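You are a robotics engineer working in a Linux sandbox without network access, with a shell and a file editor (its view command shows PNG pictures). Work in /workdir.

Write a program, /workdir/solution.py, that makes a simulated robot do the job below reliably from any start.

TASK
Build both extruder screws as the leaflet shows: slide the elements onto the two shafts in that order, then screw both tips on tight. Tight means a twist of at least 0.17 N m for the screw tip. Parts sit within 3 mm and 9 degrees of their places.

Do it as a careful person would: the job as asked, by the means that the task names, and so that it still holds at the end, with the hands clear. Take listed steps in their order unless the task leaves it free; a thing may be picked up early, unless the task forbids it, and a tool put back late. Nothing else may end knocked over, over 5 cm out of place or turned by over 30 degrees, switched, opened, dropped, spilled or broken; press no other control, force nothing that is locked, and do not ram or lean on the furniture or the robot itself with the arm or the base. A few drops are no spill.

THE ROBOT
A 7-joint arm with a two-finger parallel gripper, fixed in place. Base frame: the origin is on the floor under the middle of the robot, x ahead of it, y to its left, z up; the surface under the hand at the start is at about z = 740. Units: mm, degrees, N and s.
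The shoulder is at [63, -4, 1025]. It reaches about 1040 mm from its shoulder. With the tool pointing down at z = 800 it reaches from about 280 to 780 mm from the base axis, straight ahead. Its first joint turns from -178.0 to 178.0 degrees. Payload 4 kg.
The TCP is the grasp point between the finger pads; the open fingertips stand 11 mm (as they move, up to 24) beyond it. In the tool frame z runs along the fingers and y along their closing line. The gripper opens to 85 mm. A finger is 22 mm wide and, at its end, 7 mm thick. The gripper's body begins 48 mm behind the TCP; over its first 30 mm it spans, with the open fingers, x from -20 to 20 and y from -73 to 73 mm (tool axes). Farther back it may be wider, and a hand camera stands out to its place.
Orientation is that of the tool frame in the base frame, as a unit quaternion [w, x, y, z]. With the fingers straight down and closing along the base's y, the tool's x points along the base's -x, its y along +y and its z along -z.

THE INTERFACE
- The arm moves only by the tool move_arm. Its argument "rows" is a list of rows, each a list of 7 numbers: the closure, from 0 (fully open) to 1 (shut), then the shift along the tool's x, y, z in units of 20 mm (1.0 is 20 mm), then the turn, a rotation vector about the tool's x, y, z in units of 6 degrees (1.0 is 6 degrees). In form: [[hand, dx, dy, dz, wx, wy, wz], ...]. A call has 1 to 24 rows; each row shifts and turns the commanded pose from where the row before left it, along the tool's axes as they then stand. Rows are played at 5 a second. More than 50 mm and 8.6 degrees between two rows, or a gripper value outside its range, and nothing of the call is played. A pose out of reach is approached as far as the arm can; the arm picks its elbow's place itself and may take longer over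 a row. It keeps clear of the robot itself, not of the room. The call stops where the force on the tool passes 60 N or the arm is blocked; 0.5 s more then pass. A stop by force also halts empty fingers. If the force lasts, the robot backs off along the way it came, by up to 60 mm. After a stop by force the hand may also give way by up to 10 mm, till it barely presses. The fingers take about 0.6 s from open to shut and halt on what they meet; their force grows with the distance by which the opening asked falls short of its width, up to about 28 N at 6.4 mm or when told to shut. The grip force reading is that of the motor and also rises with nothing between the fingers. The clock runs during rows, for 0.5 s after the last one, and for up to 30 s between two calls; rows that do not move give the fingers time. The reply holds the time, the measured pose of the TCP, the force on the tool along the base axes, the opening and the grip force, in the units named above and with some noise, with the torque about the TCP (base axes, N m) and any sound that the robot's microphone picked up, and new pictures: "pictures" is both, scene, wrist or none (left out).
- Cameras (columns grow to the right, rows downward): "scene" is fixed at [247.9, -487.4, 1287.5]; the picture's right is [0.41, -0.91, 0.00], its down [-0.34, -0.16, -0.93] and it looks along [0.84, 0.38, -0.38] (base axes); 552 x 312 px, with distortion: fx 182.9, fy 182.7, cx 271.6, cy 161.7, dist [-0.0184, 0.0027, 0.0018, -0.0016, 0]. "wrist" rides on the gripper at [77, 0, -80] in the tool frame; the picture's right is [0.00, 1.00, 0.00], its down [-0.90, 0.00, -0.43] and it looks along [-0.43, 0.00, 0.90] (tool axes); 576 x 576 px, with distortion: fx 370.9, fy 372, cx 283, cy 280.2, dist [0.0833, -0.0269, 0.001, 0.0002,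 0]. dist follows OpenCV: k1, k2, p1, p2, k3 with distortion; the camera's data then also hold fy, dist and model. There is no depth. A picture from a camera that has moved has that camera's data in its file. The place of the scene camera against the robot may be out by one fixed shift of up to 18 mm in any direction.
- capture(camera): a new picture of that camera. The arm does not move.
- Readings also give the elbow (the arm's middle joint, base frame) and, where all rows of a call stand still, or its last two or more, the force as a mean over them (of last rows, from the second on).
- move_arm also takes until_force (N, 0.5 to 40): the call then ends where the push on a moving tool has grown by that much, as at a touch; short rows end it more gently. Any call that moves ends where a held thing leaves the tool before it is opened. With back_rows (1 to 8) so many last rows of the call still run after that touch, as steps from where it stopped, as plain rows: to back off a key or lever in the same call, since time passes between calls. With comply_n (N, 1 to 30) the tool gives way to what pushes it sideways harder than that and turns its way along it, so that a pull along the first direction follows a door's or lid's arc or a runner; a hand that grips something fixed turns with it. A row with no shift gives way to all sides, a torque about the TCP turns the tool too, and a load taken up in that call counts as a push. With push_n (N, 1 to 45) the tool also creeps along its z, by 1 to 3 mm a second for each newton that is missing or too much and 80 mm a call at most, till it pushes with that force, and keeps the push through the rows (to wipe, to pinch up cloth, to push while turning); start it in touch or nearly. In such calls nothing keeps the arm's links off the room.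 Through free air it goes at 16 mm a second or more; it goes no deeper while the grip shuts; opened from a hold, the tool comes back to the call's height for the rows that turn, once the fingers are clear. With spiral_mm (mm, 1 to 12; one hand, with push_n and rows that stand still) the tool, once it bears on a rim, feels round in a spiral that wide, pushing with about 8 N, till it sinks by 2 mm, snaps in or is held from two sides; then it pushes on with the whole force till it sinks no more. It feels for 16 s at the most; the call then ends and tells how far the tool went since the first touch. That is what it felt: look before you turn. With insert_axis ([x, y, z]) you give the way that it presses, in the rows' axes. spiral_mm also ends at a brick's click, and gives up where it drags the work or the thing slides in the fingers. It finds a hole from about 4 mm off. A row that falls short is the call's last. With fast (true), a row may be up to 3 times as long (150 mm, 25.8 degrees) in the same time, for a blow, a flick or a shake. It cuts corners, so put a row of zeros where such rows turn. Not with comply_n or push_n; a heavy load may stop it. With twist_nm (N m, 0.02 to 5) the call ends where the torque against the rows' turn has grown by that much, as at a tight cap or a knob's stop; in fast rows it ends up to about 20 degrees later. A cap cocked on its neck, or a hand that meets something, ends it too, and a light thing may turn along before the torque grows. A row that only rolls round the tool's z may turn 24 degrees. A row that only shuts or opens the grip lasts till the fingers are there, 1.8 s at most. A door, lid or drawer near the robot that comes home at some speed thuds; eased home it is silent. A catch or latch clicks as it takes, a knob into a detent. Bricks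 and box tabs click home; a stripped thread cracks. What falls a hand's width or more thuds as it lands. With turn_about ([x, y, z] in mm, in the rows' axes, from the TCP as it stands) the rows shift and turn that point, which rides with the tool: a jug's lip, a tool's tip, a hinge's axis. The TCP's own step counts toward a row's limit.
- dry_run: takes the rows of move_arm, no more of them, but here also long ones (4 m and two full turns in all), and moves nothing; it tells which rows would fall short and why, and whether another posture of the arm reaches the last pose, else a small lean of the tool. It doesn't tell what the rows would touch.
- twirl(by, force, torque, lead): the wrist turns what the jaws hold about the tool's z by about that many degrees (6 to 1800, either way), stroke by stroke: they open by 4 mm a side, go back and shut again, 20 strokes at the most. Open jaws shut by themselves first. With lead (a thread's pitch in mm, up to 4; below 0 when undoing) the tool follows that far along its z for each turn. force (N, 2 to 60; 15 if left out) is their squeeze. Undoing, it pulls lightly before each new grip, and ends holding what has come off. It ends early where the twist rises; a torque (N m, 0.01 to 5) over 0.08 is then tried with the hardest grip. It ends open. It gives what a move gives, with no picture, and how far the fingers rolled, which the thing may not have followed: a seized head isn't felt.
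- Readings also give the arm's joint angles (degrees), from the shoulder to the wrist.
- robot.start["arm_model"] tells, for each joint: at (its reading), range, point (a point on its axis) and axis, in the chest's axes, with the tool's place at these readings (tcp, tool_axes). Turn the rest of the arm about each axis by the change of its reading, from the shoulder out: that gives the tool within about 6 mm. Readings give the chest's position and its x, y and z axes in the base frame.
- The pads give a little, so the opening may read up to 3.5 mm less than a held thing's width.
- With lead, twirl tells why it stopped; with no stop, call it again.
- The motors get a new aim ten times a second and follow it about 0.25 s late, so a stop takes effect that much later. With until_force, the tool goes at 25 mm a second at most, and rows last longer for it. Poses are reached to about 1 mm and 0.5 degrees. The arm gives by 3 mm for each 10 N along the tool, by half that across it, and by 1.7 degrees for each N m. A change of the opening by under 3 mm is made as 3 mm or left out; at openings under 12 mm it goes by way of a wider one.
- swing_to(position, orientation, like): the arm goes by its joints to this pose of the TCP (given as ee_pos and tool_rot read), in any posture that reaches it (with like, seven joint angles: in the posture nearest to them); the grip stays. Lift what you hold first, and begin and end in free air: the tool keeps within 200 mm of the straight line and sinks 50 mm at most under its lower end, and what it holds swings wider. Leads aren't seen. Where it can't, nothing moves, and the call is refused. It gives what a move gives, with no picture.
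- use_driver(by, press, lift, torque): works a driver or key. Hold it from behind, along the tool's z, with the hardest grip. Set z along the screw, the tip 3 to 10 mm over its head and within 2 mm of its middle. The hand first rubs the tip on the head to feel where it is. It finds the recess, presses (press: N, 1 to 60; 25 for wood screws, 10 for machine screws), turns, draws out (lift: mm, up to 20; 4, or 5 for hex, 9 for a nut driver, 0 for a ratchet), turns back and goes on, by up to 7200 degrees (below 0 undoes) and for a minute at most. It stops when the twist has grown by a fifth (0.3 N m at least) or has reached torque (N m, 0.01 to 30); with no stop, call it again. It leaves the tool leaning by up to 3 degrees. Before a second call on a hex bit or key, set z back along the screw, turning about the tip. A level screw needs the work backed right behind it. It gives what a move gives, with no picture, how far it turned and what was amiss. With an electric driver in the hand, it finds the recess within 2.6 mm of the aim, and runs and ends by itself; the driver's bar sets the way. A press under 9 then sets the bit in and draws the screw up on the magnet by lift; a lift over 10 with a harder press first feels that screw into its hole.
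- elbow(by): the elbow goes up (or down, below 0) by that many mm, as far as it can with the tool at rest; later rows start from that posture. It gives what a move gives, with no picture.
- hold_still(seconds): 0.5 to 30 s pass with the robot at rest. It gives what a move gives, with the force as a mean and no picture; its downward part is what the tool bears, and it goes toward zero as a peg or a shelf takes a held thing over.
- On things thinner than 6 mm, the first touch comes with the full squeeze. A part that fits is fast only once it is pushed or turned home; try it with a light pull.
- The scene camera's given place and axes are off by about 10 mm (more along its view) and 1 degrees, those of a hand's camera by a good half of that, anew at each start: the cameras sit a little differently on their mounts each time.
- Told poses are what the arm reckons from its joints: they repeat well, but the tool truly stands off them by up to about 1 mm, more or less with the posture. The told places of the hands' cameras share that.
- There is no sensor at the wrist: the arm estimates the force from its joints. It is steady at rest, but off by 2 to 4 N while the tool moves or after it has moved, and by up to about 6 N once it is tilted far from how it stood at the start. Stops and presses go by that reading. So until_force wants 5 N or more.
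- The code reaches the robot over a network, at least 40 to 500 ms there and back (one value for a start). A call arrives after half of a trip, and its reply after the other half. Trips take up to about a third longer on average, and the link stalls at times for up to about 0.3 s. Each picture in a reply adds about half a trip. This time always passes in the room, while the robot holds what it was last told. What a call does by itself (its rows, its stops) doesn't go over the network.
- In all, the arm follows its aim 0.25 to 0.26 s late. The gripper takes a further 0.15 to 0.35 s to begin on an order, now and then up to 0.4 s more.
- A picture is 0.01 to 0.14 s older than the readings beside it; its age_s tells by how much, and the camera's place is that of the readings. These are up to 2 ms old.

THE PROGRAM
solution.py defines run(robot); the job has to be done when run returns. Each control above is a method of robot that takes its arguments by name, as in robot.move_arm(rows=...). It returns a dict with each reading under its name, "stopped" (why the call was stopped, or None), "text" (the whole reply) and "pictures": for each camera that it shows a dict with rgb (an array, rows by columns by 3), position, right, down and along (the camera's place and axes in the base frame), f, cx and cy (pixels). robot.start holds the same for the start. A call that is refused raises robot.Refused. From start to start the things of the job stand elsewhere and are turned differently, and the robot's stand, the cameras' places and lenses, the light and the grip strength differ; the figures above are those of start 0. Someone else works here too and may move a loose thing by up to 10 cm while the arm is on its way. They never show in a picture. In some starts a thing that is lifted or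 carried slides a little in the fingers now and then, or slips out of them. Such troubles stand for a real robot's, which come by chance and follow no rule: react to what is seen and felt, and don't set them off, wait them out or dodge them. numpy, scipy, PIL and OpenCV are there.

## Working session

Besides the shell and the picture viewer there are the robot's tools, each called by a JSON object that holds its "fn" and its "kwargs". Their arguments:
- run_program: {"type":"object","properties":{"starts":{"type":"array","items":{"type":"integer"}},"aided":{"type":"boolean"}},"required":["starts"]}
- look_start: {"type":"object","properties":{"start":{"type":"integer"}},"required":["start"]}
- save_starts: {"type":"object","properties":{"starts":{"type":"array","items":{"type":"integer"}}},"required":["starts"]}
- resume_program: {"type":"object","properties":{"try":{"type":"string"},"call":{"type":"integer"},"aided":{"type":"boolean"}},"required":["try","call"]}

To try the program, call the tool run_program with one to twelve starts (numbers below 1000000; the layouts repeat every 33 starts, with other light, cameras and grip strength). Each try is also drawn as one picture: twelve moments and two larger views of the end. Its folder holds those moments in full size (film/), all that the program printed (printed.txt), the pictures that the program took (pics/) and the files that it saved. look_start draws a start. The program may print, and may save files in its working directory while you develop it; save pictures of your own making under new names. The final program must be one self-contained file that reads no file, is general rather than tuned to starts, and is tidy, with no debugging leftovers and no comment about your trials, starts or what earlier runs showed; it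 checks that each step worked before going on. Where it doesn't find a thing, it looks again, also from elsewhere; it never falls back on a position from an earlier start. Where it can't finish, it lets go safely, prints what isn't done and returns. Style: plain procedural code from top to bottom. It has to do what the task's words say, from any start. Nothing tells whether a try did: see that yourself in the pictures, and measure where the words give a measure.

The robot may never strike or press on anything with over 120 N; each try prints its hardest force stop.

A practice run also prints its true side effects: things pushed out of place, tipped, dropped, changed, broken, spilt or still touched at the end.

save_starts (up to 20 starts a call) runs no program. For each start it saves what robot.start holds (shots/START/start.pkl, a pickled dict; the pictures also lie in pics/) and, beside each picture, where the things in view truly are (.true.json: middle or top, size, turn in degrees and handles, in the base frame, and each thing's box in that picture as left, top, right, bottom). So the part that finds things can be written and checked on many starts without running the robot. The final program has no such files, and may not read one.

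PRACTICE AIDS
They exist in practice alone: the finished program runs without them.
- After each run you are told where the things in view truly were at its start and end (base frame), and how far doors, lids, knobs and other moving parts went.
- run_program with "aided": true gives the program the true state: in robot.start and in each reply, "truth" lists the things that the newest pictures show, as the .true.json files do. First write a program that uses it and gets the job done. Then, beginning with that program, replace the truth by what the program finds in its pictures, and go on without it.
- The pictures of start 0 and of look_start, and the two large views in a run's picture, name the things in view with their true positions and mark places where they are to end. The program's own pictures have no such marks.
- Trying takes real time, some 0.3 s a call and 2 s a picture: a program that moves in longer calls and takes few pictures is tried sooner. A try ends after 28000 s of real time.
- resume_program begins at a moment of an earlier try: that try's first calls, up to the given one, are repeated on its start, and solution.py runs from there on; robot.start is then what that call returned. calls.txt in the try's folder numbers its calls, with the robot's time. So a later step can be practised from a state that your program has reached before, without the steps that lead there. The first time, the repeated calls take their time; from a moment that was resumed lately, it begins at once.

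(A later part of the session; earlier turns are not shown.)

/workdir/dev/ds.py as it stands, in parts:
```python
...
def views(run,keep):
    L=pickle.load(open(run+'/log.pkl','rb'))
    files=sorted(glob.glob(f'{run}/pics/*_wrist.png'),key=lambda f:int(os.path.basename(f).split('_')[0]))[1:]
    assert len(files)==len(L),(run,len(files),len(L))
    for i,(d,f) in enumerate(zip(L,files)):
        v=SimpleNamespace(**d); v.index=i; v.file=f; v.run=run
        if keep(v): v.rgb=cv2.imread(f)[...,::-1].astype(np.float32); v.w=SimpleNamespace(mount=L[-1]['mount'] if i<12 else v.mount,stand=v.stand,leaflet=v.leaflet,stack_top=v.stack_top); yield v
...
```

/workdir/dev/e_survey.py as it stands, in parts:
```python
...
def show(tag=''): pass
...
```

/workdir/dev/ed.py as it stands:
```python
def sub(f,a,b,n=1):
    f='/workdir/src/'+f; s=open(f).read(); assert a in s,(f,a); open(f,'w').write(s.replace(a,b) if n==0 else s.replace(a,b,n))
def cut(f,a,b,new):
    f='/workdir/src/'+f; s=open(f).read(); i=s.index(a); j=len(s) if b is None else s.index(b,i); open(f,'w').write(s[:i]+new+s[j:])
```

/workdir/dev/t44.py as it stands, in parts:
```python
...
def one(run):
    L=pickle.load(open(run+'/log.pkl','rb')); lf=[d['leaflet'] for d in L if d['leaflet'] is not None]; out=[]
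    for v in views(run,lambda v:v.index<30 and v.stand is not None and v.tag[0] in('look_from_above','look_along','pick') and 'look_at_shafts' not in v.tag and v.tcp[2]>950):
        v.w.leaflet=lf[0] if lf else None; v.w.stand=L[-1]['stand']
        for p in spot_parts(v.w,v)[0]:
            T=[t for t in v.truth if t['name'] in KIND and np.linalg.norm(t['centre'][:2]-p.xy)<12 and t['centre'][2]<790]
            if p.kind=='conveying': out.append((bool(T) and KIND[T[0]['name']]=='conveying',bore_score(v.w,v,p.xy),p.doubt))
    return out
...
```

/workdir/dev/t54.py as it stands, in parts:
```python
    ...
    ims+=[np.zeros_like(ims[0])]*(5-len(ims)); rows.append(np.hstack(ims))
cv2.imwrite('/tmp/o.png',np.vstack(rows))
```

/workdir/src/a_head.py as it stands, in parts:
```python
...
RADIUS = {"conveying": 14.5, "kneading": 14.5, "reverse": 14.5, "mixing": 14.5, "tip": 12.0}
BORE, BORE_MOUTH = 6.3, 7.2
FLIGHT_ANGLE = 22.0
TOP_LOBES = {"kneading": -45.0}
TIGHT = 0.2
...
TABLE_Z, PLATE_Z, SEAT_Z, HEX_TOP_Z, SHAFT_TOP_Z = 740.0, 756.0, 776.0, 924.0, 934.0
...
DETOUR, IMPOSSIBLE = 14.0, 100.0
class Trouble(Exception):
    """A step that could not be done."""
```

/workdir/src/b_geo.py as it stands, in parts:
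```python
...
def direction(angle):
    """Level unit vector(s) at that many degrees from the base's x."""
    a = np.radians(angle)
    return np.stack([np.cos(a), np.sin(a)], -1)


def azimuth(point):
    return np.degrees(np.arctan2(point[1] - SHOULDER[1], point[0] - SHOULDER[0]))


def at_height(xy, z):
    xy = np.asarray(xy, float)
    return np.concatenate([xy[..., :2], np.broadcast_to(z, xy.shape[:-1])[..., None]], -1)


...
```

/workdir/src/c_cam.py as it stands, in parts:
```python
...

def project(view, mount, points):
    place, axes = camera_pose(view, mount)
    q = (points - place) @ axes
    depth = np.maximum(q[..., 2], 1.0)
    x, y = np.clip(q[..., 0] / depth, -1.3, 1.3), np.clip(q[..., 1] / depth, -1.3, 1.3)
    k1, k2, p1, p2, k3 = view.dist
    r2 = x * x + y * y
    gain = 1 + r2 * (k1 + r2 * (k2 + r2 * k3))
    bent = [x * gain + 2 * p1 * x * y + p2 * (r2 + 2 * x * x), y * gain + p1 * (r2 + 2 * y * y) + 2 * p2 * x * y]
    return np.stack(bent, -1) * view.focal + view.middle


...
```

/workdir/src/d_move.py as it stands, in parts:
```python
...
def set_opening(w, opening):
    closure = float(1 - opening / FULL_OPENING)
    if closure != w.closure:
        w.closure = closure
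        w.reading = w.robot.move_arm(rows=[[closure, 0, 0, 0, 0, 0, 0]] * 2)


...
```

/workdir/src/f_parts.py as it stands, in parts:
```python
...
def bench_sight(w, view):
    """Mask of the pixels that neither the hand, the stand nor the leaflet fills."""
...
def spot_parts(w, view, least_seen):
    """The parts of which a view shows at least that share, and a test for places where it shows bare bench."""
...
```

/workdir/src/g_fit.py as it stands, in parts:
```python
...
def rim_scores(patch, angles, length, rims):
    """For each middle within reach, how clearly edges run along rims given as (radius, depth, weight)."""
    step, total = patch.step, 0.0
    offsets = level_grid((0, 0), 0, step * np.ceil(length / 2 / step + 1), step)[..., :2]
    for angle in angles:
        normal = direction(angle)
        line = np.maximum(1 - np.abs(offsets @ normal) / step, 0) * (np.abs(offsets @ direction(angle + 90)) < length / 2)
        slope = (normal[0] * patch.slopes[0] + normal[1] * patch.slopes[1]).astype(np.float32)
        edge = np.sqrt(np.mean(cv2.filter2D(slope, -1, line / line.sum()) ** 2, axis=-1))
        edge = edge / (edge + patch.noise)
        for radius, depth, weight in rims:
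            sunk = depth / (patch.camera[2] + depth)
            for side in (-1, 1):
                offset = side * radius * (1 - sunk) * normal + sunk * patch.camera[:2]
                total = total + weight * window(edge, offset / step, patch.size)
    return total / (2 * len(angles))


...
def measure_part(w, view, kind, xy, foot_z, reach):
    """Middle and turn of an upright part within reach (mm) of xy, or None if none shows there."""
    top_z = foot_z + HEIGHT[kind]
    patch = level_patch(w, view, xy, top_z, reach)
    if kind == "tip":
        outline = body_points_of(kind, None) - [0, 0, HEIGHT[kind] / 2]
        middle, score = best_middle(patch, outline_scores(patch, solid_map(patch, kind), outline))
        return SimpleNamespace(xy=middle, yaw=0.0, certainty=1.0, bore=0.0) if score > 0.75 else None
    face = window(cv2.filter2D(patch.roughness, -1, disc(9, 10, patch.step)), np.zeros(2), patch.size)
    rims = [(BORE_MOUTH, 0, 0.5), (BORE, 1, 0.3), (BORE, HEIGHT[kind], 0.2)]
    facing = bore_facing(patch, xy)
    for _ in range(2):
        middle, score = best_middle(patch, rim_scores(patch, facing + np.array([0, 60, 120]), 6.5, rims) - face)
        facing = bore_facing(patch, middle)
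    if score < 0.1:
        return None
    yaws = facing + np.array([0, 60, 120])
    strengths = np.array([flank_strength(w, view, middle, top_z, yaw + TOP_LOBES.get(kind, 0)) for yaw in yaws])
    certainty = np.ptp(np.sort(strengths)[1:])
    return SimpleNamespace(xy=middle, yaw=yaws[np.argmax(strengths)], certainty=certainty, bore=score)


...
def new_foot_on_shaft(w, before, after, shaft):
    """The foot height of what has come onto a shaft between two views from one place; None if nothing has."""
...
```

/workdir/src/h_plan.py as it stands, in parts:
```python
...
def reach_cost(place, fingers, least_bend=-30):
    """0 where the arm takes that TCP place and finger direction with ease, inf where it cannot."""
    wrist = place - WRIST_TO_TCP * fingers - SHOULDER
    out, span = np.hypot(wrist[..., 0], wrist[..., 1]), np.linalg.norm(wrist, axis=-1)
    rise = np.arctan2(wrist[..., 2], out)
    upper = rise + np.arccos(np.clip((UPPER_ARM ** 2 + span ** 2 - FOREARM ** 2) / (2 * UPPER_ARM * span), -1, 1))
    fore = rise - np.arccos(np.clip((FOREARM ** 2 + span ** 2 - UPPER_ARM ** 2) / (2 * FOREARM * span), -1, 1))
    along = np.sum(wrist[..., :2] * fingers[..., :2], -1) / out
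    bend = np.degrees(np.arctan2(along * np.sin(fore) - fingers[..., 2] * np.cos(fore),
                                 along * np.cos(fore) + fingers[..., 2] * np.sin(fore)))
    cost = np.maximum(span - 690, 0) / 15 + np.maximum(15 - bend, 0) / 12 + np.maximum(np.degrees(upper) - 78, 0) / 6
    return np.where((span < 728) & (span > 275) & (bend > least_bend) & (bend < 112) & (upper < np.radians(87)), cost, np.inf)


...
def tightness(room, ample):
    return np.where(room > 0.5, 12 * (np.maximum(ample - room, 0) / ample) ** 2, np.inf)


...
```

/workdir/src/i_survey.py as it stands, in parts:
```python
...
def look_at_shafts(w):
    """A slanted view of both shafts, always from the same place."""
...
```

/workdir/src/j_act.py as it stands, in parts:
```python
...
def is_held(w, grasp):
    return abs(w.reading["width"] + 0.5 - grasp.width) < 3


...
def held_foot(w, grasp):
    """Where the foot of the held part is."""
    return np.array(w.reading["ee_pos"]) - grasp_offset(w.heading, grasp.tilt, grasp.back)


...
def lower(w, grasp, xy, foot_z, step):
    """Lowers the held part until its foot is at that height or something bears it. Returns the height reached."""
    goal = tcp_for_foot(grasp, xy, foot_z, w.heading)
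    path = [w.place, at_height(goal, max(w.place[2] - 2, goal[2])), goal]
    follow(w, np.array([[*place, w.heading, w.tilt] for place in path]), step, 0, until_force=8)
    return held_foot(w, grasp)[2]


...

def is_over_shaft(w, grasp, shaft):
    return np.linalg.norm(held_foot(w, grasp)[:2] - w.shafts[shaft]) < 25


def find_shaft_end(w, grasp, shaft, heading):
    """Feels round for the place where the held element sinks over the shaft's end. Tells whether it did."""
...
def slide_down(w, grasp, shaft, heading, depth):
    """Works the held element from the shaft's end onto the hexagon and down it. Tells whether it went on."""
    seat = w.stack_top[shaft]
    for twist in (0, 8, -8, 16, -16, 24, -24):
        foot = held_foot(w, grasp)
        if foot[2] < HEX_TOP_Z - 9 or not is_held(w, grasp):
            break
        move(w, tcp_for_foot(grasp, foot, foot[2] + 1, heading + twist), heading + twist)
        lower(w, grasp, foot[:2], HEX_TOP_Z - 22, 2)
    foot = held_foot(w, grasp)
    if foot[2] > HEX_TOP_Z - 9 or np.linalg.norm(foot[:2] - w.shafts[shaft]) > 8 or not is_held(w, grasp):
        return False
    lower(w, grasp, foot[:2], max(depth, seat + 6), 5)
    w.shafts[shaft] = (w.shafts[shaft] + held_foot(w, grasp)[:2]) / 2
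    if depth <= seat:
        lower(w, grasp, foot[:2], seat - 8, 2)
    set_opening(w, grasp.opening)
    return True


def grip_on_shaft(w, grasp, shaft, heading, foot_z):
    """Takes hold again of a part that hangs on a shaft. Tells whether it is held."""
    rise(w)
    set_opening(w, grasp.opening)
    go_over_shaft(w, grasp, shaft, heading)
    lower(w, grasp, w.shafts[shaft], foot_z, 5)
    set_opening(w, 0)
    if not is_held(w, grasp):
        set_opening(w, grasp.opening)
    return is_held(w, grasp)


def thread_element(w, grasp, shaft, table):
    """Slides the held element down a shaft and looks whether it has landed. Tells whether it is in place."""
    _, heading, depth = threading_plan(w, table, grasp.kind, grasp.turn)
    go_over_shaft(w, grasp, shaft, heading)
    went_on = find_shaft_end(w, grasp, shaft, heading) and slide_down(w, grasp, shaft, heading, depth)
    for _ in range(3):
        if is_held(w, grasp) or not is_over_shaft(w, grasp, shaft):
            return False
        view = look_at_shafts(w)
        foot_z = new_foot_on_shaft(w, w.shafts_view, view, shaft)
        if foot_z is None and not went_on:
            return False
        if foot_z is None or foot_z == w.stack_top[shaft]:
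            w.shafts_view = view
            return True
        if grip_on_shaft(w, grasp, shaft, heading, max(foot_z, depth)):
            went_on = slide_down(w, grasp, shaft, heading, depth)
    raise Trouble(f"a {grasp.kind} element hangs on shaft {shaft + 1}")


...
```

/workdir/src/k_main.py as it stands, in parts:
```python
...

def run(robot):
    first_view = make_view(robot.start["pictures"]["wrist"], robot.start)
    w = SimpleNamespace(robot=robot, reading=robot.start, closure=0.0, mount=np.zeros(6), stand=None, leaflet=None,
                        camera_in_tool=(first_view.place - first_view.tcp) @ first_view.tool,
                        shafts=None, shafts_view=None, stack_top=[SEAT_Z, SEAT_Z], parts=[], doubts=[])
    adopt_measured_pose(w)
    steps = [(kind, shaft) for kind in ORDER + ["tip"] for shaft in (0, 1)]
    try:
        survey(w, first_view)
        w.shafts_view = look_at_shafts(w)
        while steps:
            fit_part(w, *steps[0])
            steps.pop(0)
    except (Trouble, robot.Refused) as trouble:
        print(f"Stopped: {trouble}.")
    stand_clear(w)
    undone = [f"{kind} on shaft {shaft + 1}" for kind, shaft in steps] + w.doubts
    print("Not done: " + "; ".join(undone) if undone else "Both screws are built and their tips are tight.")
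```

```bash
cd /workdir; cat > dev/e1.py <<'E'
import sys; sys.path.insert(0,'dev')
from ed import *
sub('a_head.py','''BORE, BORE_MOUTH = 6.3, 7.2
''','''BORE, BORE_MOUTH = 6.3, 7.2
LEAST_BORE_SCORE = {"conveying": 0.21, "kneading": 0.1, "reverse": 0.18, "mixing": 0.18}
''')
sub('g_fit.py','if score < 0.1:','if score < LEAST_BORE_SCORE[kind]:')
sub('j_act.py','''def is_over_shaft(w, grasp, shaft):
    return np.linalg.norm(held_foot(w, grasp)[:2] - w.shafts[shaft]) < 25
''','''def is_over_shaft(w, grasp, shaft, within=25):
    return np.linalg.norm(held_foot(w, grasp)[:2] - w.shafts[shaft]) < within
''')
cut('j_act.py','''    if foot[2] > HEX_TOP_Z - 9 or np.linalg''','\n\ndef grip_on_shaft','''    if foot[2] > HEX_TOP_Z - 9 or not (is_over_shaft(w, grasp, shaft, 8) and is_held(w, grasp)):
        return
    lower(w, grasp, foot[:2], max(depth, seat + 6), 5)
    felt = held_foot(w, grasp)[:2]
    if depth <= seat:
        lower(w, grasp, foot[:2], seat - 8, 2)
    if is_over_shaft(w, grasp, shaft, 8):
        w.shafts[shaft] = (w.shafts[shaft] + felt) / 2
        set_opening(w, grasp.opening)
''')
sub('j_act.py','''onto the hexagon and down it. Tells whether it went on."""''','''onto the hexagon and down it, and lets go if it went on."""''')
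cut('j_act.py','''    went_on = find_shaft_end''','''    raise Trouble(f"a {grasp.kind} element hangs''','''    if find_shaft_end(w, grasp, shaft, heading):
        slide_down(w, grasp, shaft, heading, depth)
    for _ in range(3):
        if is_held(w, grasp) or not is_over_shaft(w, grasp, shaft):
            return False
        view = look_at_shafts(w)
        foot_z = new_foot_on_shaft(w, w.shafts_view, view, shaft)
        if foot_z is None or foot_z == w.stack_top[shaft]:
            w.shafts_view = view
            return foot_z is not None
        if grip_on_shaft(w, grasp, shaft, heading, max(foot_z, depth)):
            slide_down(w, grasp, shaft, heading, depth)
''')
E
python3 dev/e1.py; sed -n '/^def slide_down/,/^# ----.*tips/p' src/j_act.py
```

```text
def slide_down(w, grasp, shaft, heading, depth):
    """Works the held element from the shaft's end onto the hexagon and down it, and lets go if it went on."""
    seat = w.stack_top[shaft]
    for twist in (0, 8, -8, 16, -16, 24, -24):
        foot = held_foot(w, grasp)
        if foot[2] < HEX_TOP_Z - 9 or not is_held(w, grasp):
            break
        move(w, tcp_for_foot(grasp, foot, foot[2] + 1, heading + twist), heading + twist)
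        lower(w, grasp, foot[:2], HEX_TOP_Z - 22, 2)
    foot = held_foot(w, grasp)
    if foot[2] > HEX_TOP_Z - 9 or not (is_over_shaft(w, grasp, shaft, 8) and is_held(w, grasp)):
        return
    lower(w, grasp, foot[:2], max(depth, seat + 6), 5)
    felt = held_foot(w, grasp)[:2]
    if depth <= seat:
        lower(w, grasp, foot[:2], seat - 8, 2)
    if is_over_shaft(w, grasp, shaft, 8):
        w.shafts[shaft] = (w.shafts[shaft] + felt) / 2
        set_opening(w, grasp.opening)


def grip_on_shaft(w, grasp, shaft, heading, foot_z):
    """Takes hold again of a part that hangs on a shaft. Tells whether it is held."""
    rise(w)
    set_opening(w, grasp.opening)
    go_over_shaft(w, grasp, shaft, heading)
    lower(w, grasp, w.shafts[shaft], foot_z, 5)
    set_opening(w, 0)
    if not is_held(w, grasp):
        set_opening(w, grasp.opening)
    return is_held(w, grasp)


def thread_element(w, grasp, shaft, table):
    """Slides the held element down a shaft and looks whether it has landed. Tells whether it is in place."""
    _, heading, depth = threading_plan(w, table, grasp.kind, grasp.turn)
    go_over_shaft(w, grasp, shaft, heading)
    if find_shaft_end(w, grasp, shaft, heading):
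        slide_down(w, grasp, shaft, heading, depth)
    for _ in range(3):
        if is_held(w, grasp) or not is_over_shaft(w, grasp, shaft):
            return False
        view = look_at_shafts(w)
        foot_z = new_foot_on_shaft(w, w.shafts_view, view, shaft)
        if foot_z is None or foot_z == w.stack_top[shaft]:
            w.shafts_view = view
            return foot_z is not None
        if grip_on_shaft(w, grasp, shaft, heading, max(foot_z, depth)):
            slide_down(w, grasp, shaft, heading, depth)
    raise Trouble(f"a {grasp.kind} element hangs on shaft {shaft + 1}")


# ---------------------------------------------------------------- the tips
```

```bash
cd /workdir; cat > dev/t55.py <<'E'
import sys; sys.path.insert(0,'dev')
from ds import *
rows=[]
for run,xy,lo in (('runs/044_start336',(880,-274),80),('runs/044_start338',(525,-19),40)):
    c=[]
    for v in views(run,lambda v:v.index>=lo):
        p=project(v,v.w.mount,np.array([*xy,753.]))
        if 60<p[0]<516 and 60<p[1]<440:
            parts,_=spot_parts(v.w,v,0.55)
            im=np.ascontiguousarray(v.rgb[...,::-1]).astype(np.uint8)
            for q in parts:
                pp=project(v,v.w.mount,at_height(q.xy,753)); cv2.circle(im,tuple(int(x) for x in pp),2,(0,0,255),-1)
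            im=cv2.resize(im[int(p[1])-60:int(p[1])+60,int(p[0])-60:int(p[0])+60],(240,240),interpolation=cv2.INTER_CUBIC)
            cv2.putText(im,str(v.index),(2,15),0,.5,(0,255,0)); c.append(im)
    c=(c+[np.zeros((240,240,3),np.uint8)]*6)[:6]; rows.append(np.hstack(c))
cv2.imwrite('/tmp/o.png',np.vstack(rows))
E
python3 dev/t55.py; grep DROPPED runs/044_start33[68]/trace.txt;  grep "choose_part\|# pick\|inspect_part" runs/044_start338/trace.txt | tail -8 | cut -c1-200
```

```text
runs/044_start336/trace.txt:   # DROPPED kneading leaflet [867.  27.] [([846.0, 12.0, 750.0], 180)]
runs/044_start336/trace.txt:   # DROPPED mixing plate [614. -48.] [([616.0, -48.0, 764.0], 0)]
runs/044_start336/trace.txt:   # DROPPED conveying side [688. -94.] []
runs/044_start336/trace.txt:   # DROPPED tip part [ 644. -187.] [([642.0, -166.0, 752.0], 90), ([592.0, -232.0, 754.0], 0)]
runs/044_start336/trace.txt:   # DROPPED reverse side [590. -95.] [([583.0, -105.0, 755.0], 90)]
runs/044_start338/trace.txt:   # DROPPED kneading leaflet [814. 211.] [([786.0, 208.0, 750.0], 0)]
runs/044_start338/trace.txt:   # DROPPED conveying plate [612.   8.] []
runs/044_start338/trace.txt:   # DROPPED reverse side [540. -21.] [([523.0, -17.0, 747.0], 180), ([540.0, -115.0, 747.0], 0)]
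runs/044_start338/trace.txt:   # DROPPED tip part [ 564. -183.] [([519.0, -164.0, 750.0], 121)]
runs/044_start338/trace.txt:   # DROPPED mixing side [540. -26.] [([529.0, -21.0, 762.0], 0)]
   # inspect_part ok1 axisNone TRUE [('kneading', [786.0, 208.0, 750.0], 0)]
   # pick h61 t35->35 back4.0 cost2.8 direct1
   # choose_part kneading [521. 145.] doubt1.8 h-43 t35->35 back0.0 cost0.2 direct1
   # inspect_part ok1 axisNone TRUE [('kneading', [520.0, 144.0, 750.0], 0)]
   # pick h92 t35->35 back0.0 cost0.5 direct1
   # choose_part reverse [ 540. -114.] doubt1.6 h62 t35->35 back0.0 cost0.4 direct1
   # inspect_part ok1 axisNone TRUE [('reverse', [540.0, -115.0, 747.0], 0)]
   # pick h62 t35->35 back0.0 cost0.4 direct1
```

View /tmp/o.png

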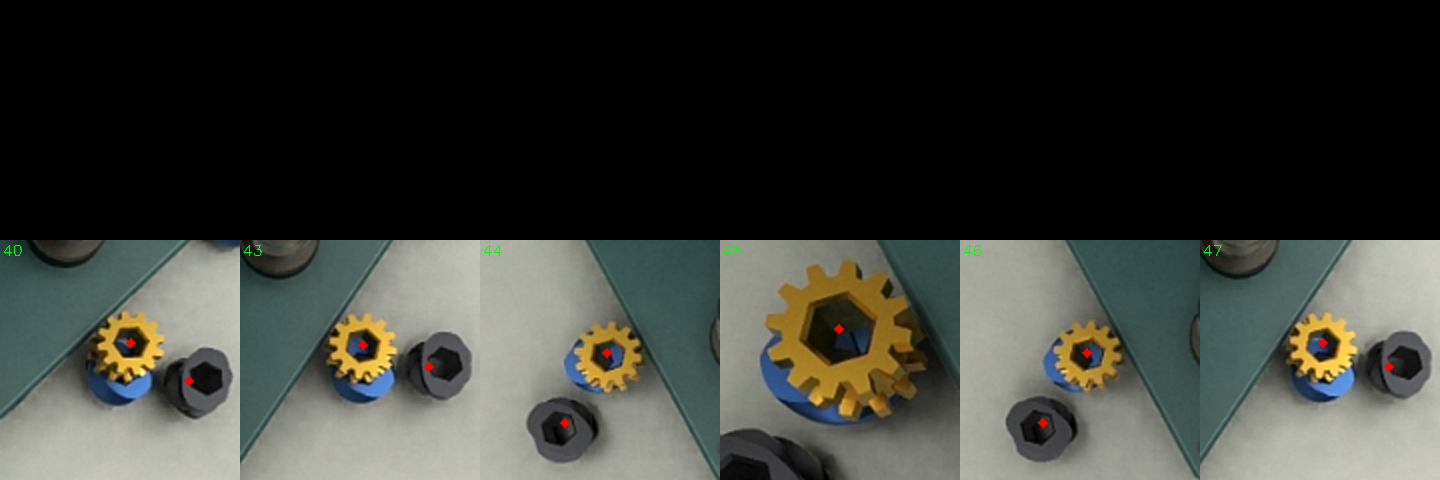

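```bash
cd /workdir; cat > dev/t61.py <<'E'
import sys; sys.path.insert(0,'dev')
from ds import *
c=[]
for v in views('runs/044_start336',lambda v:v.index>=15):
    T=[(t['centre'],t['tilt']) for t in v.truth if t['name']=='conveying element' and t['centre'][0]>760]
    p=project(v,v.w.mount,np.array([880,-274,753.]))
    if T and 20<p[0]<556 and 20<p[1]<470:
        print(v.index,v.tag,T,p.round(),bench_sight(v.w,v)[int(p[1]),int(p[0])],v.leaflet)
        im=np.ascontiguousarray(v.rgb[...,::-1]).astype(np.uint8); cv2.circle(im,tuple(int(x) for x in p),25,(0,255,0),1); c.append(im)
if c: cv2.imwrite('/tmp/o.png',np.hstack(c[-3:]))
E
python3 dev/t61.py; grep -c VIEW runs/044_start336/trace.txt; grep -n "conveying element" runs/044_start336/printed.txt | head -3; tail -50 runs/044_start336/trace.txt | grep travel | cut -c1-110
```

```text
38 ['pick', 'fit_part', '_run_code'] [([880.0, -274.0, 754.0], 90)] [305.  48.] 0.0 [858.6884563  -50.48765677   0.00195073]
81 ['pick', 'fit_part', '_run_code'] [([880.0, -274.0, 754.0], 90)] [48. 71.] 1.0 [858.6884563  -50.48765677   0.00195073]
85 ['pick', 'fit_part', '_run_code'] [([880.0, -274.0, 754.0], 90)] [178.  37.] 1.0 [858.6884563  -50.48765677   0.00195073]
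86 ['pick', 'fit_part', '_run_code'] [([880.0, -274.0, 754.0], 90)] [340.  26.] 1.0 [858.6884563  -50.48765677   0.00195073]
88 ['measure_in_hand', 'fit_part', '_run_code'] [([880.0, -274.0, 754.0], 90)] [341.  25.] 1.0 [858.6884563  -50.48765677   0.00195073]
128
511  travel<look_from_above t985.0 r1019.0 [341.1, -313.6, 1075.8] h4 t3 F[0.1, 1.0, -0.4] Tz-0.11 w42.5 g0.1 
513  travel<look_from_above t988.2 r1023.3 [103.2, -419.4, 1076.0] h-32 t3 F[-0.3, 1.0, -0.5] Tz0.08 w42.5 g0.
515  travel<look_from_above t991.3 r1026.5 [275.7, -543.9, 1060.1] h-20 t17 F[-0.8, -0.9, 1.2] Tz-0.14 w42.5 g
517  travel<look_from_above t994.2 r1029.4 [448.0, -439.0, 1060.6] h-0 t17 F[0.7, 1.1, 0.4] Tz0.06 w42.5 g0.0 
519  travel<look_from_above t997.1 r1032.7 [574.3, -279.3, 1060.6] h20 t18 F[-0.4, 1.1, 1.0] Tz-0.27 w42.5 g0.
521  travel<look_from_above t999.5 r1035.5 [581.6, -219.5, 1067.6] h27 t9 F[-0.3, 0.3, 0.4] Tz0.04 w42.5 g0.0 
523  travel<look_from_above t1002.2 r1038.5 [499.0, -89.9, 1067.6] h39 t10 F[-0.7, -0.3, 1.2] Tz-0.02 w42.5 g0
525  travel<look_from_above t1004.3 r1041.6 [473.1, -88.9, 1076.8] h40 t3 F[0.1, 0.1, 0.1] Tz0.11 w42.5 g0.0 j
527  travel<look_from_above t1008.4 r1045.0 [586.4, 126.8, 1067.1] h-36 t10 F[-0.3, -0.2, 0.8] Tz-0.1 w42.5 g0
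529  travel<look_from_above t1010.8 r1047.8 [616.1, 185.5, 1061.2] h-30 t17 F[-0.4, 0.6, 0.2] Tz-0.09 w42.5 g0
531  travel<look_from_above t1014.1 r1051.1 [390.1, 258.6, 1075.6] h-14 t3 F[-1.1, 1.2, -0.4] Tz-0.06 w42.5 g0
533  travel<look_from_above t1017.3 r1054.7 [175.4, 404.6, 1076.9] h22 t3 F[0.2, 0.8, 0.6] Tz-0.22 w42.5 g0.0 
535  travel<look_from_above t1020.1 r1057.6 [366.8, 499.8, 1060.6] h10 t17 F[0.2, 0.1, 0.1] Tz-0.05 w42.5 g0.1
537  travel<look_from_above t1023.1 r1060.6 [517.1, 363.7, 1060.3] h-10 t17 F[-0.3, 0.2, 0.7] Tz-0.04 w42.5 g0
539  travel<look_from_above t1027.6 r1064.3 [642.7, -4.5, 1063.5] h-49 t16 F[-1.0, 1.3, 1.2] Tz-0.03 w42.5 g0.
541  travel<look_from_above t1031.9 r1068.4 [638.6, -86.7, 1060.1] h40 t17 F[0.6, -0.5, 1.0] Tz0.04 w42.5 g0.0
```

```bash
cd /workdir; cat src/[a-z]_*.py > /tmp/all.py; awk 'length>120{print FILENAME":"FNR": "$0}' src/*.py; python3 - <<'E'
import ast,re,collections
s=open('/tmp/all.py').read(); t=ast.parse(s)
names=collections.Counter(n.id for n in ast.walk(t) if isinstance(n,ast.Name) and isinstance(n.ctx,ast.Load))
for n in t.body:
    if isinstance(n,(ast.FunctionDef,ast.ClassDef)):
        if not names[n.name]: print('unused',n.name)
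        if isinstance(n,ast.FunctionDef):
            st={x.id for x in ast.walk(n) if isinstance(x,ast.Name) and isinstance(x.ctx,ast.Store)}|{a.arg for a in n.args.args}
            ld={x.id for x in ast.walk(n) if isinstance(x,ast.Name) and isinstance(x.ctx,ast.Load)}
            if st-ld-{'_'}: print(n.name,'unused locals',st-ld-{'_'})
            top={m.name for m in t.body if isinstance(m,ast.FunctionDef)}
            if st&top: print(n.name,'shadows',st&top)
            if not ast.get_docstring(n) and len(n.body)>3: print('no doc',n.name)
    elif isinstance(n,ast.Assign):
        for x in ast.walk(n.targets[0]):
            if isinstance(x,ast.Name) and not names[x.id]: print('unused const',x.id)
    elif isinstance(n,(ast.Import,ast.ImportFrom)):
        for a in n.names:
            if not names[a.asname or a.name]: print('unused import',a.name)
E
```

```text
src/f_parts.py:190:         return np.array([cv2.filter2D(mask.astype(np.float32), -1, ring, borderType=cv2.BORDER_CONSTANT) for ring in rings])
src/g_fit.py:13:     return SimpleNamespace(xy=xy, points=grid[..., :2], step=step, size=2 * int(reach / step) + 1, rgb=rgb, slopes=slopes,
src/g_fit.py:24:         line = np.maximum(1 - np.abs(offsets @ normal) / step, 0) * (np.abs(offsets @ direction(angle + 90)) < length / 2)
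src/g_fit.py:53:     corners = patch.camera[:2] + (points[:, :2] - patch.camera[:2]) * patch.camera[2] / (patch.camera[2] - points[:, 2:])
src/h_plan.py:67:     return np.where((span < 728) & (span > 275) & (bend > least_bend) & (bend < 112) & (upper < np.radians(87)), cost, np.inf)
src/h_plan.py:179:         costs.append(maximum_filter1d(np.minimum(cost + tightness(room - 3, 8), IMPOSSIBLE), 3) + (depth - depths[0]) / 8)
src/i_survey.py:63:     return [(place, azimuth(place) + turn) for place in places for turn in (0, 45 * np.sign(ahead - azimuth(place) + 0.1))]
no doc project
reach_cost shadows {'rise'}
unused run
no doc run
```

```bash
cd /workdir; cat > dev/e1.py <<'E'
import sys; sys.path.insert(0,'dev')
from ed import *
sub('f_parts.py','''        return np.array([cv2.filter2D(mask.astype(np.float32), -1, ring, borderType=cv2.BORDER_CONSTANT) for ring in rings])
''','''        mask = mask.astype(np.float32)
        return np.array([cv2.filter2D(mask, -1, ring, borderType=cv2.BORDER_CONSTANT) for ring in rings])
''')
sub('g_fit.py','''    return SimpleNamespace(xy=xy, points=grid[..., :2], step=step, size=2 * int(reach / step) + 1, rgb=rgb, slopes=slopes,
                           roughness=roughness / (roughness + noise), noise=noise, camera=place - at_height(xy, z),
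''','''    return SimpleNamespace(xy=xy, points=grid[..., :2], step=step, size=2 * int(reach / step) + 1,
                           camera=place - at_height(xy, z), rgb=rgb, slopes=slopes, noise=noise,
                           roughness=roughness / (roughness + noise),
''')
sub('g_fit.py','''        normal = direction(angle)
        line = np.maximum(1 - np.abs(offsets @ normal) / step, 0) * (np.abs(offsets @ direction(angle + 90)) < length / 2)
''','''        normal, tangent = direction(angle), direction(angle + 90)
        line = np.maximum(1 - np.abs(offsets @ normal) / step, 0) * (np.abs(offsets @ tangent) < length / 2)
''')
sub('g_fit.py','''    corners = patch.camera[:2] + (points[:, :2] - patch.camera[:2]) * patch.camera[2] / (patch.camera[2] - points[:, 2:])
''','''    below, height = patch.camera[:2], patch.camera[2]
    corners = below + (points[:, :2] - below) * height / (height - points[:, 2:])
''')
sub('h_plan.py','''    rise = np.arctan2(wrist''','''    slope = np.arctan2(wrist''')
sub('h_plan.py','upper = rise + ','upper = slope + ')
sub('h_plan.py','fore = rise - ','fore = slope - ')
sub('h_plan.py','''    return np.where((span < 728) & (span > 275) & (bend > least_bend) & (bend < 112) & (upper < np.radians(87)), cost, np.inf)
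''','''    possible = (275 < span) & (span < 728) & (least_bend < bend) & (bend < 112) & (upper < np.radians(87))
    return np.where(possible, cost, np.inf)
''')
sub('h_plan.py','''        costs.append(maximum_filter1d(np.minimum(cost + tightness(room - 3, 8), IMPOSSIBLE), 3) + (depth - depths[0]) / 8)
''','''        cost = np.minimum(cost + tightness(room - 3, 8), IMPOSSIBLE)
        costs.append(maximum_filter1d(cost, 3) + (depth - depths[0]) / 8)
''')
sub('i_survey.py','''    return [(place, azimuth(place) + turn) for place in places for turn in (0, 45 * np.sign(ahead - azimuth(place) + 0.1))]
''','''    return [(place, azimuth(place) + turn) for place in places
            for turn in (0, 45 * np.sign(ahead - azimuth(place) + 0.1))]
''')
sub('c_cam.py','''def project(view, mount, points):
''','''def project(view, mount, points):
    """The pixels at which points of the base frame show."""
''')
sub('k_main.py','''def run(robot):
''','''def run(robot):
    """Surveys the bench, then fits the parts one by one. w holds what is known of the robot and the work."""
''')
E
python3 dev/e1.py; awk 'length>120{print FILENAME":"FNR": "$0}' src/*.py; dev/mk.sh dev/e_drop.py
```

```text
(no output)
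```

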